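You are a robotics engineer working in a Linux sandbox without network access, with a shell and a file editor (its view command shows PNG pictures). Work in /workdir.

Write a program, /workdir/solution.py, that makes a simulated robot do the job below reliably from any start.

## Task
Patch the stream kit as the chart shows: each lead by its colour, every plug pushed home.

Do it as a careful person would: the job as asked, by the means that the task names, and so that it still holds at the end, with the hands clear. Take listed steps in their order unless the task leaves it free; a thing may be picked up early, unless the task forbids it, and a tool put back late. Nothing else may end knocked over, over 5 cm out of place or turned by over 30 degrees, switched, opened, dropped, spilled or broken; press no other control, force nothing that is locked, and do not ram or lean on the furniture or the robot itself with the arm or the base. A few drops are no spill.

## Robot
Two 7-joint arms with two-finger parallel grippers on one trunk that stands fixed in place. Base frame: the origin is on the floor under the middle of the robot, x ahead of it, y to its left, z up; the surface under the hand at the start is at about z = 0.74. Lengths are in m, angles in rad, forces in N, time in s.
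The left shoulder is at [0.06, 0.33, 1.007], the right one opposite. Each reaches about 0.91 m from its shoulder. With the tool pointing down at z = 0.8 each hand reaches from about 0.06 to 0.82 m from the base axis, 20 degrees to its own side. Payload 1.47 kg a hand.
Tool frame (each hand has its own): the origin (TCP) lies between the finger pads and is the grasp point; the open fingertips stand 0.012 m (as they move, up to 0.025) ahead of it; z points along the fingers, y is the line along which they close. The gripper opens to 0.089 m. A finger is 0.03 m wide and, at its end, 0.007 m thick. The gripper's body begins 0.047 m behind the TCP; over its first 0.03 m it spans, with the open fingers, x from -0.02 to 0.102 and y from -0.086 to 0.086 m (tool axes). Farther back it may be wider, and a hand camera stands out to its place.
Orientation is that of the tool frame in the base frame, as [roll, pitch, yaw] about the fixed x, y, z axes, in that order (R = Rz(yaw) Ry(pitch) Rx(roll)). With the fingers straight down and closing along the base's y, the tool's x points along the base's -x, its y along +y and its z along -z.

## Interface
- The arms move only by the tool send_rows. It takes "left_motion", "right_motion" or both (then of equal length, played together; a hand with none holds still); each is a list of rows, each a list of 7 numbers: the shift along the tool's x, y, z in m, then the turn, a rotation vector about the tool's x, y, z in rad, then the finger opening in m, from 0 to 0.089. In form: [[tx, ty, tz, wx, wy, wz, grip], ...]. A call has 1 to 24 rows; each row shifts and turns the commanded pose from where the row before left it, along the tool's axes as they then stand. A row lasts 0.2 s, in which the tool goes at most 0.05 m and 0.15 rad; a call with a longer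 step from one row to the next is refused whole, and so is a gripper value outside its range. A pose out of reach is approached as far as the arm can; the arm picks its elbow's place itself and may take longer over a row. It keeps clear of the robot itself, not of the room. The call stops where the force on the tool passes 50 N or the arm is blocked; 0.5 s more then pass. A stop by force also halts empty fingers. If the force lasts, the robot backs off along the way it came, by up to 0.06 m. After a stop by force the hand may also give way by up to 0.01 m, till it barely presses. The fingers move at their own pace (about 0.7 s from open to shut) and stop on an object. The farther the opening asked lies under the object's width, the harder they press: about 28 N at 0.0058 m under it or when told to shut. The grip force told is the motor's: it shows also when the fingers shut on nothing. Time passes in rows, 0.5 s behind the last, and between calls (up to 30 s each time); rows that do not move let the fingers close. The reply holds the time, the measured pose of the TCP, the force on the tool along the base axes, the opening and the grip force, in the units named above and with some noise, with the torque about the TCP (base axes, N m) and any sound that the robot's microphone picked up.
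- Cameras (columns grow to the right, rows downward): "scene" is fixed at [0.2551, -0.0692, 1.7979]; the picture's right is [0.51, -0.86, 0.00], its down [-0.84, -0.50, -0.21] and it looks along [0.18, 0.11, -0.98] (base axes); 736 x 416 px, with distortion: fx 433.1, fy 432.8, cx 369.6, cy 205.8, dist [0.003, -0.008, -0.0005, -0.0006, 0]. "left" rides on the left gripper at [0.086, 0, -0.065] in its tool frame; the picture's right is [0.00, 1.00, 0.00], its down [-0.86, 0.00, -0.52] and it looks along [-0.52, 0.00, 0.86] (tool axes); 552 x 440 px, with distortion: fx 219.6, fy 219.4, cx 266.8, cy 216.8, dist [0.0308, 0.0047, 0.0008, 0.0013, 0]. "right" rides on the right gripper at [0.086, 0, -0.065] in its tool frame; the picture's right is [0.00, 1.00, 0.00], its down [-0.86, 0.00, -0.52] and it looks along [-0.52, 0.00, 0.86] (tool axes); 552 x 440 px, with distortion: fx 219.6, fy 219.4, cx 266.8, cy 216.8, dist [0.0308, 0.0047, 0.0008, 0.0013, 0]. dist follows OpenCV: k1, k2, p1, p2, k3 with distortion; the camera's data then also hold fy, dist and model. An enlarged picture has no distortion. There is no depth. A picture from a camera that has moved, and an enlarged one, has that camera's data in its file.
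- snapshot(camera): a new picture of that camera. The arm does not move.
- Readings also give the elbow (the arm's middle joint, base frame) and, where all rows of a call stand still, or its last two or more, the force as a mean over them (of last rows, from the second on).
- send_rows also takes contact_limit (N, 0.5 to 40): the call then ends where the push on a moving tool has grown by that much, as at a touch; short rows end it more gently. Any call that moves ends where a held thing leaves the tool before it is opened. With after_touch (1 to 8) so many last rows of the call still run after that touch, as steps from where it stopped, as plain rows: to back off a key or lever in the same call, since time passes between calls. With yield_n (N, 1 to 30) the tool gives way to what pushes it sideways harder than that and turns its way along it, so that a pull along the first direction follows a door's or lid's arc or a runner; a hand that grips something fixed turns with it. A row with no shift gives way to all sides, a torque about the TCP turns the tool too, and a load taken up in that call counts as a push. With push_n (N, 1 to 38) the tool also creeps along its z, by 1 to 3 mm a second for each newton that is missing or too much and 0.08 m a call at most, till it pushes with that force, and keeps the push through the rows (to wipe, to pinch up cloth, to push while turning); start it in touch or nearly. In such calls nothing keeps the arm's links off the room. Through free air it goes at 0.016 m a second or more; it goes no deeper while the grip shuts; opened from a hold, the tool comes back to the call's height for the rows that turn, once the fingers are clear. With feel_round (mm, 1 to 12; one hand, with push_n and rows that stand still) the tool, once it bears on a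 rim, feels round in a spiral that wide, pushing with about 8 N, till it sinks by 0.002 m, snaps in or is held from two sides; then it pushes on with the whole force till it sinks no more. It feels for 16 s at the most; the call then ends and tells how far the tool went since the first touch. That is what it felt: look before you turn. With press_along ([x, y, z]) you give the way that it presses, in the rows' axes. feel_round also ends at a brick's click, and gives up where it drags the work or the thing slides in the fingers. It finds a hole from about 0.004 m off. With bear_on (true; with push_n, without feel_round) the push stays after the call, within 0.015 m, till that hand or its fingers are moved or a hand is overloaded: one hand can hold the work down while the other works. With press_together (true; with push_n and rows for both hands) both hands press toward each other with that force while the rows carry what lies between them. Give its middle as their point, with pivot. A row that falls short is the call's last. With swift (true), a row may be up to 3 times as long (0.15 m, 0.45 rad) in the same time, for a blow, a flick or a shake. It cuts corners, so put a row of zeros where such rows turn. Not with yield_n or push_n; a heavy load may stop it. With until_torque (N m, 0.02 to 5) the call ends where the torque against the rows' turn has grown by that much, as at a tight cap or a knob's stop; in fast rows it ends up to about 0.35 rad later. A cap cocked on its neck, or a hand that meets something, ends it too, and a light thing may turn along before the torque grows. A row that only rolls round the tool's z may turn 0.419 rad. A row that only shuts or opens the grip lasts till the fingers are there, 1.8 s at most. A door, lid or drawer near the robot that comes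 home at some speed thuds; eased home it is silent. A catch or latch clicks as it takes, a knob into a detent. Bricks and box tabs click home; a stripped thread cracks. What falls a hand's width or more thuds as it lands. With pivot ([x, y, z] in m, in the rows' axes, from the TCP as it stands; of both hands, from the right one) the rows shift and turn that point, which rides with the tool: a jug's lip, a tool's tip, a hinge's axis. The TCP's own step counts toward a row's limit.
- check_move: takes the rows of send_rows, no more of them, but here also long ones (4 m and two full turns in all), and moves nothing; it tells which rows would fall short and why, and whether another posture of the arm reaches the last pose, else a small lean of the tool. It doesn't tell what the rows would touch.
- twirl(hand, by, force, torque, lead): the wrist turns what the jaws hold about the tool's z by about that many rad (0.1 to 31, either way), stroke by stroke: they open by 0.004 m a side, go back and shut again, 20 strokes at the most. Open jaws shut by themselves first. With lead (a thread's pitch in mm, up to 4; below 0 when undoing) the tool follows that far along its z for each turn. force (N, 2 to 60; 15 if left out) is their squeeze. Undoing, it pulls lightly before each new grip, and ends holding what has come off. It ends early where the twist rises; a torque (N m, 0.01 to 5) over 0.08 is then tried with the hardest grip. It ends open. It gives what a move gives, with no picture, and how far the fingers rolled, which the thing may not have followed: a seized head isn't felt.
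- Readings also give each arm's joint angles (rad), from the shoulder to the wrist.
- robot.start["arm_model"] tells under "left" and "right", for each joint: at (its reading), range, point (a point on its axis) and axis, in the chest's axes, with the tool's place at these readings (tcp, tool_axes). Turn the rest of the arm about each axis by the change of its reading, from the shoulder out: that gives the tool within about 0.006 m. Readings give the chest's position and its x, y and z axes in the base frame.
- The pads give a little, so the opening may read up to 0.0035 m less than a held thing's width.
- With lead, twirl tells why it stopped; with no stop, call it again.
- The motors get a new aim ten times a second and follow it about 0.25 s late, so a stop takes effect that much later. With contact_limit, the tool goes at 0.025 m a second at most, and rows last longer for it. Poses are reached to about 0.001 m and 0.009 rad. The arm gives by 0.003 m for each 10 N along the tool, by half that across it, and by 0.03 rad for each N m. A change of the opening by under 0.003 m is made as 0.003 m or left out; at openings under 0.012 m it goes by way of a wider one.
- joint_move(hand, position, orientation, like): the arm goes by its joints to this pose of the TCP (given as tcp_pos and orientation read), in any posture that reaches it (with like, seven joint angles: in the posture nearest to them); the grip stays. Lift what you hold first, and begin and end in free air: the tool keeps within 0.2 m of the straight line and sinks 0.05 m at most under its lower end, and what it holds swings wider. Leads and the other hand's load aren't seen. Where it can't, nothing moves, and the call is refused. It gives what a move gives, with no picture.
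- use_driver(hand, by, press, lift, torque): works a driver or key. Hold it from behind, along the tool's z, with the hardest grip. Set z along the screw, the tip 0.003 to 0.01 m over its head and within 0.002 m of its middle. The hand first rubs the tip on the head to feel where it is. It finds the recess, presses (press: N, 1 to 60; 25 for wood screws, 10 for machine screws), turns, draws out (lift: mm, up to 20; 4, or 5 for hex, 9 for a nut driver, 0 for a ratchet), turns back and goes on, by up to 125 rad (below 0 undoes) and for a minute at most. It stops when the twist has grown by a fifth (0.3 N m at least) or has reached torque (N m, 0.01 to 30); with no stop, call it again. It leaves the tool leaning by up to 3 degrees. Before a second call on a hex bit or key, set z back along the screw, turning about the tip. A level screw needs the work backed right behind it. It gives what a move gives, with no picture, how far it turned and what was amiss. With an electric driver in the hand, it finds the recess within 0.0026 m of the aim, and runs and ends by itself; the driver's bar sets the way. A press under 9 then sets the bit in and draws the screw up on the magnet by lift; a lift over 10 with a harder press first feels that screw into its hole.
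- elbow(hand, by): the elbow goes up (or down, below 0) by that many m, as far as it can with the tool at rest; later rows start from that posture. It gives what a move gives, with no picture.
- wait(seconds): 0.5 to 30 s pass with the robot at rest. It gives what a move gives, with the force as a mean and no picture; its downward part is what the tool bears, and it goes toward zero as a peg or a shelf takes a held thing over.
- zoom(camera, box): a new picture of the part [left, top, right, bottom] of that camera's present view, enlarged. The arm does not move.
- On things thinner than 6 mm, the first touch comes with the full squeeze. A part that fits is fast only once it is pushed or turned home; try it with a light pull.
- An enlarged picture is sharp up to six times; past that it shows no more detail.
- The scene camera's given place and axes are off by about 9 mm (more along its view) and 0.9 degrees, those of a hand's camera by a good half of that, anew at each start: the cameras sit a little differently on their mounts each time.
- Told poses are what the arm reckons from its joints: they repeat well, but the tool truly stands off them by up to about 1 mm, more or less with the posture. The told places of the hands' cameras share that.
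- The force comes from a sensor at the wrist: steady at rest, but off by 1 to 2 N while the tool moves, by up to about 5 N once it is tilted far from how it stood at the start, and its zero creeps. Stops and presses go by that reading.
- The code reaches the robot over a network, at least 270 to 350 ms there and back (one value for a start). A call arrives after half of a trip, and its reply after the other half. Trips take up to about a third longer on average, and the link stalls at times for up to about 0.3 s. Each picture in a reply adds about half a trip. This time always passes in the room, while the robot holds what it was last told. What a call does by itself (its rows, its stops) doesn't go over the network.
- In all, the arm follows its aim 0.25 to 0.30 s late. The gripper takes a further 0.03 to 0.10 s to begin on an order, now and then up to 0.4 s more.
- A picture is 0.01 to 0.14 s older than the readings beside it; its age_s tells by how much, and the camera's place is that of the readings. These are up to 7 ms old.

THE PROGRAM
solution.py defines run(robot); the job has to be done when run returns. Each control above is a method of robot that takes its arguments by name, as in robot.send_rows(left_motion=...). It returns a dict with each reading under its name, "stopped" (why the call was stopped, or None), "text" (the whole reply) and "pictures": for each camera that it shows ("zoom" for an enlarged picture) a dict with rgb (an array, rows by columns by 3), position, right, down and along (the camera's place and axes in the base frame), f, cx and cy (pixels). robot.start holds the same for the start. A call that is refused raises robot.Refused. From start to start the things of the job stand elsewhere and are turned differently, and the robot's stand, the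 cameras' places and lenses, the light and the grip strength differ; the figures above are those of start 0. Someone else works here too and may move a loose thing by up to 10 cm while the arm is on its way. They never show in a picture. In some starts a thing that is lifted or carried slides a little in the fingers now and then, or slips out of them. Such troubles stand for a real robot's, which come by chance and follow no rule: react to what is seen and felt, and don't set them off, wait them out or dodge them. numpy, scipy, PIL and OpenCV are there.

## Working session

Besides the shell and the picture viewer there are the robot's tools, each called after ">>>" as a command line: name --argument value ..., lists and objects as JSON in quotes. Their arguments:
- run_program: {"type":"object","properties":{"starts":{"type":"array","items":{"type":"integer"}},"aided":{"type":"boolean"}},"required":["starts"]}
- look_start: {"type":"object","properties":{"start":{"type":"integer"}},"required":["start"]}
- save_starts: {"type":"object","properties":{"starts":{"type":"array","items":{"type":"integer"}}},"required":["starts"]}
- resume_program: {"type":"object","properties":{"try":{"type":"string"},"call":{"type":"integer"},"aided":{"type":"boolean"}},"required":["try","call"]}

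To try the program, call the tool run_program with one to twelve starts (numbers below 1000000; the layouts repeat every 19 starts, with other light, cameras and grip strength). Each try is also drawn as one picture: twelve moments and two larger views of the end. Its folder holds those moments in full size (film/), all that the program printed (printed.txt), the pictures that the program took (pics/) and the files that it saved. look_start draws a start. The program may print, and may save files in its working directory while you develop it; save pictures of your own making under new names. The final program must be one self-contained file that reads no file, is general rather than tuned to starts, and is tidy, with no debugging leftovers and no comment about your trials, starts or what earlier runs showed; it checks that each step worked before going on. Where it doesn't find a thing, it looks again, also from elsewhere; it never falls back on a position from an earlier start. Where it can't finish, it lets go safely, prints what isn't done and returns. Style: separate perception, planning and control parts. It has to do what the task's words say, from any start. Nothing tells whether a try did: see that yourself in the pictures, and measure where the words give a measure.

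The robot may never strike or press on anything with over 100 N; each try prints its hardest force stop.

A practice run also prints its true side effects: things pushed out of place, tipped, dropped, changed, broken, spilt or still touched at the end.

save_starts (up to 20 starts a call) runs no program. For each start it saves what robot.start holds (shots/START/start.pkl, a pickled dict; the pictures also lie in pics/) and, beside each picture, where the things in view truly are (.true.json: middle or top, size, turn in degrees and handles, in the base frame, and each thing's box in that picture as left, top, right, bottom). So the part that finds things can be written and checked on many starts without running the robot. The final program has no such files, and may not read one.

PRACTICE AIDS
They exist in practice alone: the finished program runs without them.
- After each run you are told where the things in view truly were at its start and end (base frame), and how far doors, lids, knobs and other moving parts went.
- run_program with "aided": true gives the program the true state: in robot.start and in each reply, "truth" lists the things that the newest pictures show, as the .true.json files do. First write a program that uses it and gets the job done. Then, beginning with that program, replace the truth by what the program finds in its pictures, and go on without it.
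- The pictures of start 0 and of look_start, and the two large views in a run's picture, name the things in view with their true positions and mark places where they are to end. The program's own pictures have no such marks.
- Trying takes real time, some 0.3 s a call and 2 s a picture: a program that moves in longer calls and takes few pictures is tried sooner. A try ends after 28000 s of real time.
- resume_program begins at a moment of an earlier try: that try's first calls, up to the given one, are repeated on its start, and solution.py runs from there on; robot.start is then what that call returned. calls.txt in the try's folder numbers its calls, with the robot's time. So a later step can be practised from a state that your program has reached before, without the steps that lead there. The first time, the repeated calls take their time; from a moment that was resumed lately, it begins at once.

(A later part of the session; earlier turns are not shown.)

```bash
cd /workdir && sed -n 380,423p src/2_see.py; cat src/3_hold.py
```

```text
            offsets = cord - path[-1]
            distances = np.linalg.norm(offsets, axis=1)
            ahead = (distances > step / 2) & (distances < 4 * step) & (offsets @ course > 0.72 * distances)
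            if not ahead.any():
                break
            onward = unit(offsets[ahead & (distances < distances[ahead].min() + step)].mean(0))
            path.append(path[-1] + step * onward)
            course = unit(course + 1.5 * onward)

    def overhangs(self, colour):
        """Stand-ins for a plug that hangs out of sight: one wherever this cord runs over the table's edge."""
        cord, ends = self.cords[colour], []
        inset = self.kit.from_edge(cord)
        brink = (np.abs(inset) < 10 * MM) & (cord[:, 2] < self.kit.table + 30 * MM)
        for point in spread(cord[brink], -np.abs(inset[brink]), 30 * MM):
            inner = cord[(np.linalg.norm(cord - point, axis=1) < 30 * MM) & (inset > self.kit.from_edge(point))]
            if len(inner) > 5:
                course = unit(point - inner.mean(0))
                ends.append(Plug(colour, point + BOOT_LENGTH * course, course))
        return ends


def standing_plug(view, socket, colour):
    """The plug that stands in this socket, or None."""
    def poses(x):
        axes = unit(x * [1, 1, 0] - UP)
        return socket - axes * (GRIP_LENGTH + x[:, 2:]), axes

    def merit(x):
        return plug_match(view, colour, None, *poses(x)) - 6 * np.square(x[:, :2]).sum(1)

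    upright = np.arange(-2, 28)[:, None] * MM * UP
    best, score = climb(merit, upright[merit(upright).argmax()], [0.03, 0.03, 1.5 * MM])
    rears, axes = poses(best[None])
    say('      standing', colour, round(score, 2), best * [57, 57, 1000])  #D
    return Plug(colour, rears[0], axes[0], score) if score > 0.35 else None


def gap_under(plug, kit):
    """How far a standing plug's grip is above the case."""
    return plug.at(GRIP_LENGTH)[2] - kit.p[2]


# ---- The plug in the fingers ----

BLOOM = 1.5 * MM  # a lit plug looks about this much nearer than it is


def held_edges(shape, nose_width):
    """A plug's edges as places (along, across, toward the camera): those that run along it, and those across."""
    def sides(first, last, n):
        return [np.linspace(np.multiply(first, [1, side, 1]), np.multiply(last, [1, side, 1]), n) for side in (-1, 1)]

    def bar(s, half, out, n):
        return np.linspace((s, -half, out), (s, half, out), n)

    def arc(s, radius, span, n):
        angles = np.linspace(-span, span, n) * DEG
        return np.column_stack([np.full(n, s), radius * np.sin(angles), radius * np.cos(angles)])

    along = sides((-1, 4.11, 0), (-9, 2.99, 0), 7)
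    across = [arc(-10, 2.85, 80, 7)]
    if shape.keyed:
        w, t = nose_width / 2, (sum(NOSE) - nose_width) / 2
        along += sides((34, w, t), (40, w, t), 7) + sides((24, 7.3, 6.7), (28, 7.3, 6.7), 4)
        across += [bar(29.6, 4, 6.7, 9), bar(43, w - 2.2, t - 1.8, 9), *sides((0, 4.9, 0), (0, 6, 0), 3)]
    else:
        along += sides((35, 3.175, 0), (56, 3.175, 0), 8) + sides((23, 7.3, 0.4), (29, 7.3, 0.4), 4)
        across += [arc(24, 7.4, 45, 9), arc(30, 7.3, 45, 7), arc(60, 1.9, 40, 9), *sides((0, 4.9, 4), (0, 6, 2), 3)]
    return np.concatenate(along) * MM, np.concatenate(across) * MM


def held_stencil(shape):
    """Places just inside and just outside the outline of a held plug's coloured part, with signed weights."""
    front = shape.coloured / MM - shape.keyed * 0.4
    boot = [(s, side * (4.23 + 0.14 * s), 0) for s in (-3, -5, -7, -9) for side in (-1, 1)]
    rim = [(front, t, 6.7 if shape.keyed else np.sqrt(7.4 ** 2 - t ** 2)) for t in (-4, -2, 0, 2, 4)]
    flank = [(s, side * 7.3, 6.7 * shape.keyed) for s in (front - 2, front - 5) for side in (-1, 1)]
    outline = np.array(boot + rim + flank)
    outward = np.where(np.isin(outline[:, :1], front), [1, 0, 0], np.sign(outline) * [0, 1, 0])
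    weights = np.full(len(outline), 0.5 / len(outline))
    return np.concatenate([outline - outward, outline + outward]) * MM, np.r_[weights, -weights]


def edge_maps(view, blur):
    """How sharp the upright and the level edges of the picture are, each relative to its surroundings."""
    maps = []
    for dx, dy in ((1, 0), (0, 1)):
        smooth = cv2.GaussianBlur(view.rgb.astype(np.float32), (0, 0), sigmaX=blur if dx else 2.5,
                                  sigmaY=blur if dy else 2.5)
        slope = np.linalg.norm(cv2.Sobel(smooth, cv2.CV_32F, dx, dy, ksize=1), axis=2) * blur
        maps.append(slope / (cv2.dilate(slope, np.ones((1 + 16 * dy, 1 + 16 * dx))) + 4))
    return maps


def measure_held(shots, guess):
    """The held plug in the tool frame, and whether a keyed nose has its wide side across the jaws.

    The shots are (view, hand's pose). They tell little about the plug's distance and slant, so these
    stay as guessed unless the plug has clearly slipped.
    """
    side = np.array([0.0, 1.0, 0.0])
    frame = np.array([guess.axis, side, np.cross(side, guess.axis)])
    spreads = np.array([8 * MM, 1.2 * MM, 6 * MM, 2 * DEG, 25 * DEG])
    maps = {blur: [edge_maps(view, blur) for view, _ in shots] for blur in (2.0, 0.8)}
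    stencil, weights = held_stencil(guess.shape)

    def poses(x):
        axes = unit(np.c_[np.cos(x[:, 4]), x[:, 3], np.sin(x[:, 4])] @ frame)
        return guess.at(PINCH) + x[:, :3] @ frame - PINCH * axes, axes

    def merit(x, blur, edges):
        rears, axes = poses(x)
        across = unit(side - axes[:, 1:2] * axes)
        frames = np.stack([axes, across, np.cross(across, axes)], 1)
        total = 0
        for (view, hand), images in zip(shots, maps[blur]):
            for image, places in zip(images, edges):
                total += 0.4 * pick_up(image, view.project(hand.place(rears[:, None] + places @ frames))[0]).mean(1)
            depths = view.depth_in(guess.colour, None, hand.place(rears[:, None] + stencil @ frames))
            total += 0.2 * np.tanh(depths / (0.3 * MM)) @ weights
        return total / len(shots) - 0.015 * np.square(x / spreads).sum(1)

    def fit(edges, *ranges):
        grid = np.array(list(product(np.arange(-14, 14.1, 0.5) * MM, *ranges)))
        x = grid[merit(grid, 2.0, edges).argmax()]
        steps = np.array([0.4 * MM, 0.2 * MM, 0.8 * MM, 0.5 * DEG, DEG]) * np.where(np.ptp(grid, axis=0) > 0, 1, 0.01)
        for blur in maps:
            x, score = climb(lambda trials: merit(trials, blur, edges), x, blur * steps, 10)
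        say('      fit', round(score, 2), (x / [MM, MM, MM, DEG, DEG]).round(1))  #D
        return x, score

    options = []
    for nose_width in NOSE if guess.shape.keyed else NOSE[:1]:
        edges = held_edges(guess.shape, nose_width)
        x, score = fit(edges, np.arange(-2, 2.1, 0.5) * MM, [0], np.arange(-4, 4.1, 2) * DEG, [0])
        slip, slip_score = fit(edges, x[1] + np.array([-0.5, 0, 0.5]) * MM, np.arange(-6, 10.1, 2) * MM,
                               [0, x[3]], np.arange(-45, 30.1, 2.5) * DEG)
        slip[2] -= BLOOM
        if slip_score > score + 0.08 and (abs(slip[2]) > 4 * MM or abs(slip[4]) > 9 * DEG):
            x, score = slip, slip_score - 0.08
        rears, axes = poses(x[None])
        options.append((Plug(guess.colour, rears[0], axes[0], score), nose_width == max(NOSE)))
    return max(options, key=lambda option: option[0].score)


def draped_finger(view, hand, opening):
    """Which finger, by its side of the tool's y, has a cord lying over it; 0 for neither."""
    g = opening / MM / 2
    finger = np.array([*product(range(-12, 13, 3), [g + 3.5], range(-11, 18, 2)),
                       *product(range(-6, 7, 3), [g + 8], range(-30, 8, 2))]) * MM
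    leads = sum(view.mask(colour) for colour in COLOURS)
    covered = {side: pick_up(leads, view.project(hand.place(finger * [1, side, 1]))[0]).mean() for side in (-1, 1)}
    say('      covered', np.round(list(covered.values()), 2))  #D
    return max(covered, key=covered.get) if max(covered.values()) > 0.08 else 0
```

```bash
cd /workdir && cat src/4_plan.py
```

```text
# ======================================================================================
# Planning
# ======================================================================================

RELEASE_OPENING = 20 * MM
CAP_OPENING = 24 * MM
APPROACH = 0.16 * UP
BEFORE_SOCKET = np.array([-0.025, 0, 0.03])
OVERHANG = 0.1  # how much cord is taken to hang below the table's edge
AWKWARD = 3.0  # the cost of a plan above which laying the plug elsewhere is considered


class Chain:
    """An arm's kinematics, for many postures at once."""

    def __init__(self, model, chest):
        self.at = np.array(model["at"])
        self.low, self.high = np.array(model["range"]).T
        self.low[5] = 0.31  # the arm keeps its wrist bent where it can
        points = chest.place(np.array([*model["point"], model["tcp"]]))
        self.shoulder, self.links = points[0], np.diff(points, axis=0)
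        self.axes = unit(np.array(model["axis"]) @ chest.R.T)
        self.tool = chest.R @ np.array(model["tool_axes"]).T
        self.skews = np.array([np.cross(np.eye(3), axis) for axis in self.axes])

    def forward(self, q):
        """Tool places, tool axes, joint places and joint axes."""
        angles = (q - self.at)[..., None, None]
        turns = np.eye(3) + np.sin(angles) * self.skews + (1 - np.cos(angles)) * (self.skews @ self.skews)
        p, R = np.tile(self.shoulder, (len(q), 1)), np.tile(np.eye(3), (len(q), 1, 1))
        joints, axes = [], []
        for i, link in enumerate(self.links):
            joints.append(p)
            axes.append(R @ self.axes[i])
            R = R @ turns[:, i]
            p = p + R @ link
        return p, R @ self.tool, np.stack(joints, 1), np.stack(axes, 1)

    def solve(self, pose, q, rounds, unbend=0.0):
        """Postures for the pose, grown from q, and their room to the joint limits (below 0: none)."""
        low = self.low - unbend * np.eye(7)[5]
        for i in range(rounds):
            p, R, joints, axes = self.forward(q)
            error = np.c_[pose.p - p, 0.15 * np.cross(R, pose.R, axis=-2).sum(-1)]
            jacobian = np.concatenate([np.cross(axes, p[:, None] - joints), 0.3 * axes], 2)
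            inverse = jacobian @ np.linalg.inv(jacobian.transpose(0, 2, 1) @ jacobian + 1e-4 * np.eye(6))
            ease = np.maximum(0, self.low + 0.5 - q) - np.maximum(0, q - self.high + 0.5)
            ease = (ease - 0.06 * q * [1, 0, 1, 0, 1, 0, 0]) * (i < rounds - 3)
            step = ease + np.einsum("nij,nj->ni", inverse, error - np.einsum("nij,ni->nj", jacobian, ease))
            q = np.clip(q + step / np.maximum(1, np.abs(step).max(1, keepdims=True) / 0.35), low, self.high)
        p, R, joints, _ = self.forward(q)
        reached = np.linalg.norm(pose.p - p, axis=1) + 0.1 * np.linalg.norm(pose.R - R, axis=(1, 2)) < 3 * MM
        elbow_up = joints[:, 3, 2] > self.shoulder[2] + 0.03
        return q, np.where(reached & elbow_up, np.minimum(q - low, self.high - q).min(1), -1)

    def postures(self, pose, near):
        """Distinct postures for the pose; roomy ones and those like the near one come first."""
        bearing = azimuth_of(pose.p - self.shoulder) * self.axes[0, 2]
        seeds = [(bearing + swing, 0, -swing, 2.1, roll, 1.3, twist)
                 for swing, roll, twist in product((-0.8, 0.8), (-0.9, 0.9), (-2.4, -0.8, 0.8, 2.4))]
        q, room = self.solve(pose, np.array([near, *seeds]), 36)
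        cost = strain(room) + 0.12 * np.abs(q - near).sum(1)
        kept = []
        for i in np.argsort(cost):
            if room[i] > 0.02 and all(np.abs(q[i] - other).max() > 0.5 for other in kept):
                kept.append(q[i])
        return np.array(kept).reshape(-1, 7)

    def follow(self, poses, q):
        """The least room to the joint limits along the poses, for each starting posture."""
        least = np.full(len(q), np.inf)
        for pose in poses:
            q, room = self.solve(pose, q, 9, unbend=0.3)
            least = np.minimum(least, room)
        return least


def strain(room):
    """The cost of coming this near to a joint limit."""
    return np.where(room > 0.02, 12 * np.maximum(0, 0.35 - room) ** 2, np.inf)


class Bench:
    """What stands firm: table, devices, chart and the plugs in their sockets."""

    def __init__(self, kit, filled):
        self.kit, self.filled = kit, set(filled)
        posts = [(-8, 8, SOCKET_Y[name] - 8, SOCKET_Y[name] + 8, 0, 42) for name in filled]
        self.solids = np.array(KIT_SOLIDS + posts) * MM
        chart_x = CHART_FOOT + CHART_LEAN * (CHART_TOP + DEVICE_HEIGHT)
        lines = [np.linspace((chart_x, -0.4, CHART_TOP), (chart_x, 0.8, CHART_TOP), 80)]
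        for corners in box_corners(self.solids).reshape(-1, 8, 3):
            for a, b in ((0, 1), (2, 3), (4, 5), (6, 7), (1, 3), (3, 7), (7, 5), (5, 1)):
                count = 2 + int(np.linalg.norm(corners[a] - corners[b]) / (5 * MM))
                lines.append(np.linspace(corners[a], corners[b], count))
        self.edges = kit.place(np.concatenate(lines))

    def distance(self, points):
        """How far the points are from the devices, the seated plugs and the chart."""
        local = self.kit.local(points)
        before_chart = CHART_FOOT + CHART_LEAN * (local[:, 2] + DEVICE_HEIGHT) - local[:, 0]
        return np.minimum(box_distance(local, self.solids), np.maximum(before_chart, local[:, 2] - CHART_TOP))

    def anchor_of(self, colour):
        """Where this lead's cord is fixed, if one of its plugs is in."""
        return next((self.kit.socket(name) + 0.04 * UP for name in PATCH_CHART[colour] if name in self.filled), None)

    def floor_under(self, point):
        """The height of the table or of the device that carries something at this point."""
        local = self.kit.local(point)
        over_device = box_distance(local[None] * [1, 1, 0] - MM * UP, np.array(KIT_SOLIDS) * MM)[0] < 8 * MM
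        return self.kit.p[2] if over_device and local[2] > -2 * MM else self.kit.table

    def clearance(self, pose, opening):
        """How far the hand keeps from everything firm; the fingertips may come down to the table."""
        boxes = hand_boxes(opening)
        corners = box_corners(boxes)
        corners = pose.place(np.stack([corners, corners * [1, -1, 1]], 1).reshape(-1, 3))
        gaps = [self.distance(corners).min(), corners[32:, 2].min() - self.kit.table]
        near = self.edges[np.linalg.norm(self.edges - pose.place(-0.12 * UP), axis=1) < 0.2]
        return min(gaps + [hand_distance(pose, boxes, near).min(initial=1.0)])

    def way_up(self, pose, opening, height):
        """Poses that lift the hand by this much, first drawing it off what it may be touching."""
        if self.clearance(pose, opening) > 4 * MM:
            return [pose.shifted(height * UP)]
        steps = [pose.shifted(3 * MM * (level(azimuth) + UP)) for azimuth in np.arange(0, 360, 45) * DEG]
        aside = max(steps, key=lambda step: self.clearance(step, opening))
        return [aside, aside.shifted(height * UP)]


def fingertip_height(pose):
    return pose.place(FINGER_HEEL * [[1, 1, 1], [-1, 1, 1]])[:, 2].min()


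def hand_distance(pose, boxes, points):
    local = pose.local(points)
    local[:, 1] = np.abs(local[:, 1])
    return box_distance(local, boxes)


def tightness(gap, wanted):
    """A cost that grows as a gap falls below the wanted one, and forbids a collision."""
    return np.inf if gap < 1 * MM else 1.5 * max(0, 1 - gap / wanted) ** 2


def viewpoint(target, back, side, distance, heading, mount):
    """The hand's pose that looks at the target from this far, above the fingers in the picture.

    The camera stands off the vertical by the angle back along the heading and by side to its left.
    """
    offset = unit(UP + np.tan(back) * level(heading) + np.tan(side) * level(heading + 90 * DEG))
    R = tool_axes(heading, back - 11 * DEG)
    return Pose(target + distance * offset - R @ mount.p, R)


class Clutter:
    """The loose plugs and cords around a plug, leaving out the stretch of its own cord that is given."""

    def __init__(self, survey, target, own_cord=()):
        balls = [(plug.at(s), GRIP_RADIUS if s < GRIP_LENGTH - 4 * MM else 4 * MM)
                 for plug in survey.plugs if plug is not target for s in np.arange(4 * MM, plug.shape.length, 4 * MM)]
        self.balls = np.array([ball for ball, _ in balls]).reshape(-1, 3)
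        self.radii = np.array([radius for _, radius in balls])
        own = survey.cords[target.colour]
        for point in own_cord:
            own = own[np.linalg.norm((own - point) * [1, 1, 0.5], axis=1) > 7 * MM]
        self.foreign = np.concatenate([cord for colour, cord in survey.cords.items() if colour != target.colour])
        self.cords = np.concatenate([own, self.foreign])

    def cords_near(self, point, reach):
        return self.cords[np.linalg.norm(self.cords - point, axis=1) < reach]

    def plug_gap(self, pose, boxes):
        return (hand_distance(pose, boxes, self.balls) - self.radii).min(initial=1.0)

    def cord_count(self, pose, boxes, cords):
        return np.sum(np.clip((CORD_RADIUS + 0.7 * MM - hand_distance(pose, boxes, cords)) / (2 * MM), 0, 1))

    def finger_cost(self, entry, opening, shut, width):
        """For what the fingers land on, and what they sweep up as they close."""
        fingers, closed = hand_boxes(opening)[:2], hand_boxes(width + 3 * MM)[:1]
        way, cords = [entry.shifted(lift * MM * UP) for lift in (0, 6, 14, 25)], self.cords_near(shut.p, 0.06)
        gap = min(self.plug_gap(pose, fingers) for pose in way)
        landed = max(self.cord_count(pose, fingers, cords) for pose in way)
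        swept = self.cord_count(shut, closed, cords)
        return (2 * tightness(min(gap, self.plug_gap(shut, closed) + 3 * MM) + 2 * MM, 6 * MM)
                + 3 * np.tanh(landed / 4) + 1.5 * np.tanh(swept / 4))

    def body_cost(self, pose, opening):
        """For the cords that the rest of the hand presses down on its way, or that could hook round a finger."""
        body, cords = hand_boxes(opening)[2:], self.cords_near(pose.p, 0.25)
        if self.plug_gap(pose, body) < 0:
            return np.inf
        way = [pose.shifted(lift * MM * UP) for lift in (0, 15, 35, 60)]
        throat = np.array([(-13, 13, 0, opening / MM / 2 + 4, -50, 2)]) * MM
        return (sum(0.4 * np.tanh(self.cord_count(passed, body, cords) / 8) for passed in way)
                + 5 * np.tanh(max(self.cord_count(passed, throat, self.foreign) for passed in way) / 15))


@dataclass(frozen=True)
class Grasp:
    """The open fingers come down at entry, and close on something this wide while the hand moves over to shut.

    Where they close on the cord, slack is the cord's length from there to the plug, which is taken as straight.
    """
    plug: Plug
    shut: Pose
    width: float = 2 * GRIP_RADIUS
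    slack: float = 0.0
    entry: Pose = None
    opening: float = None
    cost: float = 0.0

    @property
    def held(self):
        """The plug in the tool frame, once the fingers have centred it."""
        return self.plug.seen_from(self.shut).centred()

    @property
    def spot(self):
        return self.shut.place(FINGER_HEEL * [0, 0, 1])

    def following(self, plug):
        """The same grasp on the plug where it lies now."""
        swing = turn((azimuth_of(plug.axis) - azimuth_of(self.plug.axis)) * UP)
        old, new = self.plug.at(PINCH), plug.at(PINCH) * [1, 1, 0] + self.plug.at(PINCH) * UP
        entry, shut = (Pose(new + swing @ (pose.p - old), swing @ pose.R) for pose in (self.entry, self.shut))
        return replace(self, plug=plug, entry=entry, shut=shut)


def with_entry(grasp, bench, clutter, extra):
    """The grasp with the cheapest opening and sideways offset for the fingers to come down; None if there is none."""
    if bench.clearance(grasp.shut, grasp.width) < 1 * MM:
        return None
    best = replace(grasp, cost=np.inf)
    for play, offset, cost in [(18, 0, 0), (18, 4, 0.15), (18, -4, 0.15), (12, 0, 0.15), (12, 3, 0.4), (12, -3, 0.4),
                               (12, 4.3, 0.6), (12, -4.3, 0.6), (7, 0, 0.6), (6, 1.5, 0.9), (6, -1.5, 0.9)]:
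        entry, opening = grasp.shut.shifted(offset * MM * grasp.shut.R[:, 1]), grasp.width + play * MM + extra
        cost += grasp.cost
        if cost < best.cost:
            cost += tightness(bench.clearance(entry, opening), 6 * MM)
        if cost < best.cost:
            cost += clutter.finger_cost(entry, opening, grasp.shut, grasp.width)
        if cost < best.cost:
            best = replace(grasp, entry=entry, opening=opening, cost=cost)
    if np.isfinite(best.cost):
        best = replace(best, cost=best.cost + clutter.body_cost(best.entry, best.opening))
    return best if np.isfinite(best.cost) else None


def slanted_grasps(plug, clutter, bench):
    """Grasps from behind, with the hand slanting down, from which the plug can go into a socket."""
    rise = np.arcsin(plug.axis[2])
    depths = {5.8 * MM: 0, 2 * MM: 0.4} if plug.shape.keyed else {5.8 * MM: 0}
    for slant, skew, depth in product(np.array([30, 37, 44, 52, 62]) * DEG, np.array([0, -15, 15]) * DEG, depths):
        angle = slant + rise
        if not 22 * DEG < angle < 47 * DEG:
            continue
        R = tool_axes(azimuth_of(plug.axis) + skew, slant - 90 * DEG)
        toe = np.interp(angle, [30 * DEG, 45 * DEG], [24.5 * MM, 26 * MM])
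        heel = plug.at(toe - 30 * MM * np.sin(angle)) - depth * unit(UP - plug.axis[2] * plug.axis)
        heel[2] = max(heel[2], bench.floor_under(heel) + 1.7 * MM)
        cost = 3 * abs(angle - 32 * DEG) + 3 * abs(skew) + depths[depth]
        yield with_entry(Grasp(plug, Pose(heel - R @ FINGER_HEEL, R), cost=cost), bench, clutter, abs(skew) * 20 * MM)


def pinches(plug, survey, bench):
    """Grasps from above that serve to lay a plug somewhere else: by its grip, by its bare end or by its cord."""
    step = 8 * MM
    cord = survey.cord_behind(plug, step)
    clutter = Clutter(survey, plug, cord)

    def pinch(lying, point, heading, lean, cost, width, slack=0.0, depth=9 * MM, extra=0.0):
        R = tool_axes(azimuth_of(lying.axis) + heading, lean)
        pose = Pose(point - R @ (FINGER_HEEL * [-0.6 * np.sign(lean), 0, 1]), R)
        height = max(point[2] - depth, bench.floor_under(point) + 1.1 * MM)
        grasp = Grasp(lying, pose.shifted((height - fingertip_height(pose)) * UP), width, slack, cost=cost)
        return with_entry(grasp, bench, clutter, extra)

    for about, (depth, cost) in product((0, np.pi), ((9 * MM, 0), (2.2 * MM, 0.3))):
        for s, lean in [(13, 0), (13, -0.45), (13, 0.45), (3, 0), (24, 0), (-6, 0), (35, 0)]:
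            yield pinch(plug, plug.at(s * MM), about, lean, cost + 0.3 * abs(lean) + 0.025 * abs(s - 13),
                        2 * GRIP_RADIUS, depth=depth)
        yield pinch(plug, plug.at(GRIP_LENGTH + 17.5 * MM), about, 0, cost + 0.9, plug.shape.end_width, depth=depth)
    for i, about, lean, skew in product((2, 3, 4, 6, 8, 11, 15, 20), (0, np.pi), (0, -0.45, 0.45), (0, -0.4, 0.4)):
        if i + 1 < len(cord):
            course = level(azimuth_of(cord[i - 1] - cord[i + 1]))
            straight = Plug(plug.colour, cord[i] + (i * step + BOOT_LENGTH) * course, course)
            yield pinch(straight, cord[i], about + skew, lean, 0.9 + 9 * i * step + abs(skew) + 0.8 * abs(lean),
                        2 * CORD_RADIUS, i * step, extra=2 * MM + abs(skew) * 20 * MM)


def free_places(plug, survey, bench, name, used):
    """New places (with their costs) where the plug would lie free and handy, within reach of its other end."""
    kit, anchor = survey.kit, bench.anchor_of(plug.colour)
    clutter = Clutter(survey, plug, survey.cord_behind(plug, 8 * MM))
    places, front = [], TABLE_EDGE + (0.12 if kit.from_edge(plug.middle) < 0.02 else 0.056)
    for x, dy, azimuth in product(np.arange(-0.09, front, -0.016), np.arange(-0.12, 0.13, 0.03), (75, 100, 125)):
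        place = lying_at(plug.colour, kit, x, kit.local(plug.middle)[1] + dy, azimuth * DEG)
        if anchor is not None and np.linalg.norm(place.rear - anchor) > 0.7 * CORD_LENGTH:
            continue
        crowding = [np.clip(1 - place.distance(points, -0.03, 0.06).min(initial=1.0) / room, 0, 1)
                    for points, room in ((clutter.balls, 0.04), (clutter.cords, 0.03))]
        unseen = np.mean([not view.shows(place.middle, 20) for view in survey.views])
        stale = sum(np.linalg.norm(place.middle - old.middle) < 0.035 for old in (plug, *used))
        places.append((4 * crowding[0] + 2 * crowding[1] + unseen + 2 * np.linalg.norm(place.middle - plug.middle)
                       + 0.5 * np.linalg.norm(place.axis - plug.axis) + abs(place.middle[1] - kit.socket(name)[1])
                       + 12 * max(0, x + 0.11) + 3 * stale, place))
    places = [(cost + min([4] + [grasp.cost for grasp in slanted_grasps(place, clutter, bench) if grasp]), place)
              for cost, place in sorted(places, key=lambda option: option[0])[:14]]
    return sorted(places, key=lambda option: option[0])


def lying_at(colour, kit, x, y, azimuth):
    """A plug on the table, by the place of its middle and its azimuth in the kit's frame."""
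    middle, axis = kit.place(np.array([x, y, GRIP_RADIUS - DEVICE_HEIGHT])), level(azimuth + kit.yaw)
    return Plug(colour, middle - axis * shape_of(colour).coloured / 2, axis)


def laying_way(start, grasp, place, bench):
    """Poses that lay the grasped plug at the place; one that hangs by its cord is drawn out backward."""
    down = grasp.following(place).shut
    above_plug = 0 if grasp.slack else fingertip_height(grasp.shut) - grasp.plug.middle[2] + GRIP_RADIUS
    down = down.shifted((bench.kit.table + max(above_plug + 0.5 * MM, 1.5 * MM) - fingertip_height(down)) * UP)
    lift = min(0.06 + 0.8 * grasp.slack, 0.16)
    above = down.shifted(lift * (UP + 0.6 * place.axis if grasp.slack else UP))
    return [*bench.way_up(start, grasp.width, lift), above, down]


def upright(held, heading, tip):
    """The hand's pose in which the held plug points straight down with its tip at this place."""
    R = tool_axes(heading, np.arctan2(held.axis[0], held.axis[2]))
    R = turn(np.cross(R @ held.axis, -UP)) @ R
    return Pose(tip - R @ held.tip, R)


def home_depth(shape):
    return shape.length - GRIP_LENGTH


def backed_off(pose):
    """Where the opened fingers have left an upright plug."""
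    return pose.shifted(28 * MM * level(azimuth_of(pose.R[:, 0])) + 22 * MM * UP)


def along(way, step, angle):
    return [pose for a, b in zip(way, way[1:]) for pose in a.way_to(b, step, angle)]


def carry_way(start, held, heading, name, bench):
    """Poses that bring the held plug from the start to just before and above its socket, or None.

    The plug crosses high over the other cords, and so that its own cord stays slack and trails in front of the row.
    The hand leans toward the robot only when it has arrived.
    """
    kit, socket, anchor = bench.kit, bench.kit.socket(name), bench.anchor_of(held.colour)
    x, y, _ = kit.local(start.place(held.middle)) - kit.local(socket)
    if y > 0.04:
        stops = [(-0.02, y, 0.1), (-0.02, 0, 0.1)]
    elif anchor is not None and socket[1] - anchor[1] > CORD_LENGTH / 2:
        stops = [(min(x, -0.07), min(y, -0.06), 0.085), (-0.07, -0.06, 0.085)]
    else:
        stops = [(min(x, -0.08), y, 0.1), (-0.08, 0, 0.1)]
    risen = start.shifted(max(0, socket[2] + 0.09 - fingertip_height(start)) * UP)
    sideways = min(heading, 120 * DEG)
    way = [risen] + [upright(held, sideways, socket + kit.R @ stop) for stop in stops]
    if heading > sideways:
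        way += [upright(held, each, socket + kit.R @ BEFORE_SOCKET + 0.05 * UP) for each in (sideways, heading)]
    way.append(upright(held, heading, socket + kit.R @ BEFORE_SOCKET))
    gaps = [min(bench.clearance(pose, 2 * GRIP_RADIUS), bench.distance(pose.place(held.tip)[None])[0])
            for pose in along(way, 0.04, 0.25)]
    return way if min(gaps) > 8 * MM else None


def routes(start, held, name, bench, wide=False):
    """The headings in which the hand can bring the held plug home and let go, with their costs and ways.

    A keyed plug has its wide side along the row; wide tells whether that side lies across the jaws.
    """
    if held.shape.keyed:
        headings = {180: 0} if wide else {90: 0, 270: 2}
    else:
        headings = {95: 0, 112: 0.1, 135: 0.3, 155: 0.6, 180: 0.9, 210: 1.2, 245: 1.5}
    tip, found = bench.kit.socket(name) - home_depth(held.shape) * UP, []
    for heading, cost in headings.items():
        heading = heading * DEG + bench.kit.yaw
        home = upright(held, heading, tip + 3 * MM * UP)
        gap = min(bench.clearance(pose, RELEASE_OPENING) for pose in (home, backed_off(home), home.shifted(0.04 * UP)))
        way = carry_way(start, held, heading, name, bench) if gap > 1 * MM else None
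        if way is not None:
            found.append((cost + tightness(gap, 9 * MM), heading, [start, *way, home]))
    return sorted(found, key=lambda route: route[0])


def rocking_turns(angle):
    """Small turns that lean an upright plug over by this angle, once round, and back."""
    tilts = np.array([0 * UP, 0 * UP] + [angle * level(a) for a in np.linspace(0, 2 * np.pi, 13)] + [0 * UP, 0 * UP])
    return np.diff((tilts[:-1] + tilts[1:]) / 2, axis=0)


def cap_poses(plug, bench):
    """Poses, the roomiest first, in which the nearly closed fingertips stand on the rear of an upright plug."""
    options = []
    for heading in np.array([95, 135, 180, 225, 265]) * DEG:
        R = tool_axes(heading + bench.kit.yaw, 14 * DEG)
        pose = Pose(plug.rear - R @ (FINGER_HEEL * [0.2, 0, 1]), R)
        beside, home = pose.shifted(-10 * MM * UP), pose.shifted((bench.kit.p[2] + GRIP_LENGTH - plug.rear[2]) * UP)
        gap = min(bench.clearance(passed, CAP_OPENING) for passed in (backed_off(beside), beside, home))
        options.append((tightness(gap, 12 * MM) + 0.1 * heading, pose))
    return [pose for cost, pose in sorted(options, key=lambda option: option[0]) if np.isfinite(cost)]


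def first_end(plugs, marked):
    """Of a lead's two loose plugs, the one to begin with, or None.

    That is the one with the other on its left: stood upright, it lets the lead's bend fall to the front.
    Once the two have been parted, it is the one at the marked place.
    """
    if len(plugs) < 2 or min(plug.score for plug in plugs) < 0.6:
        return None
    a, b = plugs
    known = [plug for plug in plugs if marked is not None and np.linalg.norm(plug.middle - marked) < 25 * MM]
    if len(known) == 1:
        return known[0]
    return a if np.cross(a.axis + b.axis, b.middle - a.middle)[2] > 0 else b


@dataclass(frozen=True)
class Plan:
    """Which arm takes which plug, how, in what posture and along what way; place is where it lays it, if at all."""
    side: str
    plug: Plug
    grasp: Grasp
    posture: np.ndarray
    way: list
    place: Plug
    cost: float


class Planner:
    """Plans to take a plug straight to its socket or, where that is too awkward, to lay it free first.

    Laying grows dearer with each place that has already been used for this socket's sake.
    """

    def __init__(self, survey, bench, name, chains, postures, used, tried):
        self.survey, self.bench, self.name = survey, bench, name
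        self.chains, self.postures, self.used, self.tried = chains, postures, used, tried

    def plans(self, plugs, first, wide):
        """The cheapest first. A doubtful plug costs more, and so does a wrong first end."""
        extras = {plug: 6 * max(0, 0.8 - plug.score) + 4 * (first not in (None, plug)) for plug in plugs}
        plans = []
        for plug in plugs:
            grasps = self._rated(slanted_grasps(plug, Clutter(self.survey, plug), self.bench), extras[plug])
            plans += self._followed_up(plug, grasps, lambda grasp: self._to_socket(grasp, wide))
        if min([plan.cost for plan in plans] + [np.inf]) > AWKWARD:
            for plug in plugs:
                plans += self._layings(plug, self._rated(pinches(plug, self.survey, self.bench), extras[plug]))
        return sorted(plans, key=lambda plan: plan.cost)

    def hauls(self, colour):
        """Plans, the cheapest first, to pull what hangs over the table's edge back by its cord."""
        plans = []
        for end in self.survey.overhangs(colour):
            grasps = [grasp for grasp in self._rated(pinches(end, self.survey, self.bench), 0) if grasp.slack]
            plans += self._layings(end, [replace(grasp, slack=grasp.slack + OVERHANG) for grasp in grasps])
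        return sorted(plans, key=lambda plan: plan.cost)

    def _rated(self, grasps, extra):
        """The possible grasps at their full cost; one that was tried before costs more."""
        return [replace(grasp, cost=grasp.cost + extra + 2 * sum(np.linalg.norm(grasp.spot - spot) < 12 * MM
                                                                 for spot in self.tried))
                for grasp in grasps if grasp is not None]

    def _layings(self, plug, grasps):
        places = free_places(plug, self.survey, self.bench, self.name, self.used)
        return self._followed_up(plug, grasps, lambda grasp: self._to_table(grasp, places))

    def _to_socket(self, grasp, wide):
        return [(cost, way, None) for cost, _, way in routes(grasp.shut, grasp.held, self.name, self.bench, wide)[:4]]

    def _to_table(self, grasp, places):
        options = []
        for cost, place in places:
            way = laying_way(grasp.shut, grasp, place, self.bench)
            if all(self.bench.clearance(pose, grasp.width + 8 * MM) > 2 * MM for pose in along(way[-3:], 0.03, 0.3)):
                options.append((2 + 0.5 * cost + 0.7 * len(self.used), way, place))
            if len(options) == 2:
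                break
        return options

    def _followed_up(self, plug, grasps, sequels):
        """Plans that follow a grasp up with one of its sequels (cost, way, place)."""
        plans = []
        for grasp in sorted(grasps, key=lambda grasp: grasp.cost)[:16]:
            if plans and grasp.cost > min(plan.cost for plan in plans) + 0.3:
                break
            options = sequels(grasp)
            for side, chain in self.chains.items() if options else ():
                q = chain.postures(grasp.entry.shifted(APPROACH), self.postures[side])
                for cost, way, place in options if len(q) else ():
                    costs = grasp.cost + cost + strain(chain.follow([grasp.shut, *along(way, 0.1, 0.45)], q))
                    costs += 0.8 * np.abs(grasp.shut.p[1] + way[-1].p[1] - 2 * chain.shoulder[1])
                    plans += [Plan(side, plug, grasp, q[i], way, place, costs[i])
                              for i in np.argsort(costs)[:2] if np.isfinite(costs[i])]
        return plans
```

```bash
cd /workdir && sed -n 1,370p src/5_ctrl.py
```

```text
# ======================================================================================
# Control
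# ======================================================================================

PICTURE = np.array([552, 440])
FINGER_ROW = 243  # the fingers reach up to this row of a hand camera's picture
TRAVEL_OPENING = 30 * MM
WIDEST_OPENING = 88 * MM
CLEAR_HEIGHT = 0.95
SEATED_GAP = 1.3 * MM  # the most that a picture shows under a plug that is home
LATCHED_GAP = 3.5 * MM  # the same from farther off, for one that was heard to snap in
PROBES = np.array([(0, 0), (3, 0), (-3, 0), (0, 1.6), (0, -1.6), (6, 0), (-6, 0)]) * [DEG, MM]  # swing, aside
CALIBRATION_SHOTS = [  # the camera's angles back and to the side, its distance, the hand's heading
    (0, 20, 0.27, 90), (35, 12, 0.23, 90), (-25, 12, 0.25, 90), (15, 15, 0.22, 130), (-10, 12, 0.24, 35),
    (10, 10, 0.22, 90), (0, 25, 0.30, 110), (30, 10, 0.22, 95), (-15, 20, 0.26, 100), (10, 15, 0.24, 90)]
CALIBRATION_AIMS = {
    "right": ["ENCODER IN", "SWITCHER PGM", "SWITCHER AUX", "SWITCHER VIEW", "SWITCHER PGM", "SCREEN IN",
              "SWITCHER PGM", "ENCODER NET", "SWITCHER AUX", "MODEM NET"],
    "left": ["CROWD CAM OUT", "SWITCHER IN 2", "SWITCHER IN 1", "SWITCHER IN 3", "SWITCHER IN 2", "STAGE CAM OUT",
             "SWITCHER IN 3", "SWITCHER IN 2", "SWITCHER IN 1", "SWITCHER AUX"]}


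class Setback(Exception):
    """A step did not work out; the job goes on from a fresh look."""


class Caught(Exception):
    """A hand cannot be moved away without force."""


class Arm:
    """One arm with its gripper and camera."""

    def __init__(self, robot, side, readings):
        self.robot, self.side, self.readings = robot, side, readings
        start = robot.start
        self.chain = Chain(start["arm_model"][side], Pose(np.array(start["chest position"]),
                                                          np.array(start["chest axes"]).T))
        picture = start["pictures"][side]
        camera = camera_pose(picture)
        self.mount = Pose(self.pose.local(camera.p), self.pose.R.T @ camera.R)
        self.f, self.centre = picture["f"], np.array([picture["cx"], picture["cy"]])
        self.correction = np.zeros(6)
        self.gains = white_balance(picture)
        self.opening = TRAVEL_OPENING
        self.snapped = False
        self.kit = None

    def _read(self, name):
        return np.array(self.readings[f"{self.side}_{name}"])

    @property
    def pose(self):
        return Pose(self._read("tcp_pos"), Rotation.from_euler("xyz", self._read("orientation")).as_matrix())

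    @property
    def joints(self):
        return self._read("joint angles")

    @property
    def force(self):
        return self._read("ft_force")

    @property
    def width(self):
        return float(self._read("width"))

    @property
    def holds_plug(self):
        return self.width > 2 * GRIP_RADIUS - 4 * MM

    def check_hold(self):
        if not self.holds_plug:
            raise Setback("the plug slipped out of the fingers")

    def _note(self, reply):
        self.readings.update(reply)
        self.snapped |= "snap" in reply["text"]
        return not reply["stopped"]

    def _rows(self, poses, step, angle):
        rows, last = [], self.pose
        for goal in poses:
            for pose in last.way_to(goal, step, angle):
                rows.append([*last.local(pose.p).tolist(), *turn_between(last.R, pose.R).tolist(), self.opening])
                last = pose
        return rows

    def move(self, *poses, opening=None, limit=None, step=0.035):
        """Go through the poses in straight lines. False if the move was stopped."""
        if opening is not None:
            self.opening = float(opening)
        rows = self._rows(poses, step, 0.12) + [[0.0] * 6 + [self.opening]]
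        options = {"contact_limit": limit} if limit else {}
        return all(self._note(self.robot.send_rows(**{f"{self.side}_motion": rows[i:i + 24]}, **options))
                   for i in range(0, len(rows), 24))

    def draw(self, *poses, limit):
        """Go through the poses gently. A load that comes off also stops a move, so each leg gets a second try."""
        return all(self.move(pose, limit=limit) or self.move(pose, limit=limit) for pose in poses)

    def shift(self, by, **options):
        return self.move(self.pose.shifted(by), **options)

    def grip(self, opening):
        self.opening = float(opening)
        self._note(self.robot.send_rows(**{f"{self.side}_motion": [[0.0] * 6 + [self.opening]] * 2}))

    def press(self, force, rest, turns=((0, 0, 0),) * 6, **options):
        """Push straight down with this force, easing off what pushes sideways, and rock by these turns."""
        R = self.pose.R
        rows = [[0.0] * 3 + (np.array(by, float) @ R).tolist() + [self.opening] for by in turns]
        rows[0][:3] = (0.35 * MM * (self.force - rest) * [1, 1, 0] @ R).tolist()
        return self._note(self.robot.send_rows(**{f"{self.side}_motion": rows}, push_n=force,
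                                               press_along=(-UP @ R).tolist(), **options))

    def reaches(self, *poses):
        try:
            reply = self.robot.check_move(**{f"{self.side}_motion": self._rows(poses, 0.3, 0.9)})
        except self.robot.Refused:
            return False
        return "fall short" not in reply["text"]

    def swing_to(self, pose, posture):
        """Go by the joints. False if the robot finds no way."""
        try:
            return self._note(self.robot.joint_move(
                hand=self.side, position=pose.p.tolist(), like=posture.tolist(),
                orientation=Rotation.from_matrix(pose.R).as_euler("xyz").tolist()))
        except self.robot.Refused:
            return False

    def look(self, target=None, width=305, above_fingers=True):
        """A picture that is this many of the camera's pixels wide, as nearly centred on the target as can be."""
        size = PICTURE * width / PICTURE[0]
        centre = PICTURE / 2
        if target is not None:
            local = corrected(self.mount, self.correction).local(self.pose.local(target))
            centre = self.centre + self.f * local[:2] / max(local[2], 0.01)
        limit = np.maximum([PICTURE[0], FINGER_ROW if above_fingers else PICTURE[1]], size)
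        corner = np.clip(centre - size / 2, 0, limit - size)
        box = [int(v) for v in (*corner, *(corner + size))]
        picture = self.robot.zoom(camera=self.side, box=box)["pictures"]["zoom"]
        view = View(picture, self.correction, self.gains)
        view.n = picture['n']  #D
        return view


class Patcher:
    """The job, step by step."""

    def __init__(self, robot):
        readings = dict(robot.start)
        self.arms = {side: Arm(robot, side, readings) for side in ("right", "left")}
        self.colour_for = {name: colour for colour, names in PATCH_CHART.items() for name in names}
        self.order = sorted(self.colour_for, key=SOCKET_Y.get)
        self.filled = {}  # the plug that stands in each socket, as last seen
        self.snapped = set()
        self.home = set()
        self.first_ends = {}
        self.noses = {}  # for a keyed socket, whether its plug last lay with its wide side level
        self.last_seen = {}
        self.brinks = {}  # where each lead's cord was last seen to leave the table
        self.tried = []
        self.used_places = {name: [] for name in self.order}
        self.active = None
        self.collisions = 0

    # ---- Getting about ----

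    def bench(self, arm):
        return Bench(arm.kit, self.filled)

    def park(self, arm):
        outward = np.sign(arm.chain.shoulder[1])
        self.travel(arm, Pose(np.array([0.32, 0.56 * outward, 1.08]), tool_axes(90 * DEG, 0)))

    def use(self, side):
        """The arm of this side, with the other one out of its way."""
        if self.active not in (None, side):
            self.park(self.arms[self.active])
        self.active = side
        return self.arms[side]

    def swing_is_clear(self, arm, posture):
        if arm.kit is None:
            return np.abs(posture - arm.joints).max() < 1.0
        p, R, _, _ = arm.chain.forward(np.linspace(arm.joints, posture, 12))
        bench = self.bench(arm)
        return (p[:, 2].min() > min(p[0, 2], p[-1, 2]) - 0.02
                and all(bench.clearance(Pose(*pose), arm.opening) > 15 * MM for pose in zip(p[1:-1], R[1:-1])))

    def lift(self, arm):
        """Lift the empty hand. Where a cord holds it back, give way and twist the cord off."""
        for twist in (0.9, -1.8, 1.8, -0.9, 0):
            free, height = arm.force, CLEAR_HEIGHT - arm.pose.p[2]
            if height < 0.02 or arm.draw(*self.bench(arm).way_up(arm.pose, arm.opening, height), limit=5):
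                return
            pull = unit(arm.force - free - 0.5 * UP)
            say('   HOOKED', arm.force - free)  #D
            note('hooked', view=arm.look(None, 552, above_fingers=False))  #D
            for pose in (Pose(arm.pose.p + share * pull, turn(twist * UP) @ arm.pose.R) for share in (0.06, 0.03, 0)):
                if self.bench(arm).clearance(pose, 60 * MM) > 5 * MM and fingertip_height(pose) > arm.kit.table + 0.02:
                    arm.move(pose, opening=60 * MM, limit=8)
                    break
        raise Caught(f"a cord is caught on the {arm.side} hand")

    def rise(self, arm):
        """Lift the empty hand clear of the cords. One that comes up on a finger is lowered again and tipped off."""
        low = arm.pose
        for roll in (0.5, 0.9, 0.9, None):
            self.lift(arm)
            if arm.opening > TRAVEL_OPENING:
                arm.grip(TRAVEL_OPENING)
            view = arm.look(width=PICTURE[0], above_fingers=False)
            finger = draped_finger(view, arm.pose, arm.width)
            note('drape', view=view, hand=arm.pose, width=arm.width, finger=finger)  #D
            if not finger or roll is None:
                return
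            say('   DRAPED', finger)  #D
            for height in (0.05, 0.08, 0.12):
                tipped = Pose(low.p + height * UP, low.R @ turn([-finger * roll, 0, 0]))
                if self.bench(arm).clearance(tipped, WIDEST_OPENING) > 5 * MM and arm.reaches(tipped):
                    arm.move(Pose(tipped.p, low.R), limit=5)
                    arm.move(tipped, opening=WIDEST_OPENING, limit=5)
                    break

    def swing(self, arm, pose, posture):
        """Go by the joints; a hand that is held back on the way returns, and is not sent again."""
        before, joints = arm.pose, arm.joints
        if arm.swing_to(pose, posture):
            return True
        if np.abs(arm.joints - joints).max() > 0.01:
            arm.swing_to(before, joints)
            self.collisions += 1
            if self.collisions > 2:
                raise Caught(f"the {arm.side} arm is held back again and again")
        return False

    def travel(self, arm, pose, posture=None):
        """Bring the empty hand through free air to the pose."""
        def aloft(low):
            return Pose(np.array([min(low.p[0], 0.38), low.p[1], max(low.p[2], 1.04)]), low.R)

        for goal in [posture] if posture is not None else arm.chain.postures(pose, arm.joints)[:3]:
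            if not self.swing_is_clear(arm, goal):
                say('   detour')  #D
                arm.move(aloft(arm.pose))
                self.swing(arm, aloft(pose), goal)
            if self.swing(arm, pose, goal):
                return True
        return False

    def look_from(self, arm, target, back, side, distance, heading=90, width=305):
        """Go to a viewpoint (angles in degrees) and take a picture of the target; None if out of reach."""
        for further in (0, 0.04, 0.08, 0.14):
            pose = viewpoint(target, back * DEG, side * DEG, distance + further, heading * DEG, arm.mount)
            if arm.kit is None or self.bench(arm).clearance(pose, arm.opening) > 0.025:
                return arm.look(target, width) if self.travel(arm, pose) else None
        return None

    # ---- Finding the kit ----

    def find_kit(self, arm):
        """A first, rough place of the kit: by the blue encoder, confirmed by the sockets beside it."""
        top = TABLE_HEIGHT + DEVICE_HEIGHT
        for x, y in ((0.52, -0.18), (0.52, -0.36), (0.52, 0.02), (0.42, -0.18), (0.62, -0.18), (0.52, 0.2)):
            view = self.look_from(arm, np.array([x, y, top]), 0, 14, 0.37)
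            for guess in encoder_guesses(view, top) if view else ():
                close = self.look_from(arm, guess + [0, 0.04, 0], 0, 22, 0.28, width=190)
                spot = close and find_socket(close, "ENCODER IN", guess, 30 * MM)
                if spot is not None:
                    kit = Kit(spot, np.eye(3))
                    if any(find_socket(close, name, kit.socket(name), 14 * MM) is not None
                           for name in ("ENCODER NET", "SWITCHER VIEW")):
                        return kit
        raise Setback("the kit was not found")

    def calibrate(self, arm, kit):
        """Fix the camera's mounting and the kit's place together, from sockets seen from several sides.

        It begins with a socket that stands alone, and so cannot be taken for its neighbour.
        """
        arm.kit, sightings, aims = kit, [], CALIBRATION_AIMS[arm.side]
        for aim, shot in zip(aims, CALIBRATION_SHOTS):
            names, reach = (SOCKET_Y, 12 * MM) if sightings else (aims[:1], 35 * MM)
            view = self.look_from(arm, arm.kit.socket(aim if sightings else aims[0]), *shot, width=170)
            spots = [(name, find_socket(view, name, arm.kit.socket(name), reach)) for name in names if view]
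            sightings += [(view, name, spot) for name, spot in spots if spot is not None]
            if sightings:
                arm.kit, arm.correction = adjust(sightings, kit)
        if len({id(view) for view, _, _ in sightings}) < 4:
            raise Setback(f"the {arm.side} camera saw too few sockets")
        say('CAL', arm.side, arm.kit.p, arm.kit.yaw, arm.correction / MM, len(sightings))  #D
        note('cal', side=arm.side, kit=arm.kit, correction=arm.correction, sightings=sightings, start=kit)  #D

    def prepare(self):
        right, left = self.arms["right"], self.arms["left"]
        for arm in (left, right):
            arm.grip(TRAVEL_OPENING)
        self.park(left)
        self.calibrate(right, self.find_kit(self.use("right")))
        self.calibrate(self.use("left"), right.kit)

    # ---- Finding a plug ----

    def looker(self, place):
        """The arm that looks at this place; the one at work keeps on while it can."""
        return self.use("left" if place[1] > {"right": 0.17, "left": -0.12}[self.active] else "right")

    def survey(self, place):
        arm = self.looker(place)
        place = np.array([place[0], place[1], arm.kit.table + 0.01])
        views = (self.look_from(arm, place, back, side, 0.33, width=270)
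                 for back, side in ((14, -8), (0, 22), (-20, -8), (-2, -28), (-4, 8), (26, 8)))
        survey = Survey(list(islice(filter(None, views), 3)), arm.kit, self.filled)
        for plug, name in product(list(survey.plugs), self.order):
            if self.colour_for[name] == plug.colour and from_posts(arm.kit, [name], plug.middle) < 14 * MM:
                self.inspect(name)
                if name in self.filled:
                    survey.plugs.remove(plug)
        for colour in {plug.colour for plug in survey.plugs}:
            self.last_seen[colour] = [np.mean([plug.middle for plug in survey.plugs if plug.colour == colour], 0)]
        self.brinks.update({colour: end.rear for colour in COLOURS for end in survey.overhangs(colour)})
        say('SURVEY', place, [(p.colour, p.middle.round(3).tolist(), round(azimuth_of(p.axis) / DEG), round(np.arcsin(p.axis[2]) / DEG), round(float(p.score), 2)) for p in survey.plugs])  #D
        note('survey', survey=survey, kit=arm.kit, place=place, filled=set(self.filled), side=arm.side)  #D
        return survey

    def likely_places(self, colour):
        """Where single pictures along the table hint at a plug of this colour, and after that all along it."""
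        kit = self.arms["right"].kit
        middle = np.mean([kit.socket(name) for name in PATCH_CHART[colour]], 0) + [-0.13, 0.08, -DEVICE_HEIGHT]
        stations = [middle + [0, dy, 0] for dy in (0, 0.24, -0.24, 0.48, -0.48) if abs(middle[1] + dy) < 0.7]
        remembered = self.last_seen.get(colour, [])
        for i, station in enumerate(remembered + stations):
            arm = self.looker(station)
            view = self.look_from(arm, station, 0, 0, 0.36)
            spots = thick_spots(view, colour, arm.kit, self.filled) if view else []
            note('spots', view=view, colour=colour, spots=spots, kit=arm.kit)  #D
            for spot in spots:
                yield np.mean([other for other in spots if np.linalg.norm(other - spot) < 0.1], 0)
            if i < len(remembered):
                yield station
        yield from stations

    def search(self, colour):
        """Surveys that show a loose plug of this colour, with those plugs."""
        visited = []
        for place in self.likely_places(colour):
            if all(np.linalg.norm(place - other) > 0.06 for other in visited):
                visited.append(place)
                survey = self.survey(place - [0, 0.025, 0])
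                plugs = [plug for plug in survey.plugs if plug.colour == colour]
                if plugs:
                    yield survey, plugs

    # ---- Taking a plug and laying it down ----

    def descend(self, arm, grasp):
        """From above: see that the plug still lies there, bring the fingers down and close them on it."""
        arm.move(grasp.entry.shifted(35 * MM * UP), opening=grasp.opening, limit=8)
        if not grasp.slack:
            view = arm.look(grasp.plug.middle, 170, above_fingers=False)
            plug = fit_plug([view], arm.kit, grasp.plug, 4 * MM, 0.01 * MM, 0.12)
            say('   relook', round(plug.score, 2), 'moved', (plug.middle - grasp.plug.middle) / MM, round((azimuth_of(plug.axis) - azimuth_of(grasp.plug.axis)) / DEG, 1))  #D
            note('relook', view=view, plug=plug, grasp=grasp, kit=arm.kit)  #D
            if plug.score < 0.6 * grasp.plug.score or np.linalg.norm(plug.middle - grasp.plug.middle) > 12 * MM:
                raise Setback("the plug no longer lies where it was seen")
            grasp = grasp.following(plug)
        arm.move(grasp.entry.shifted(17 * MM * UP), limit=8)
```

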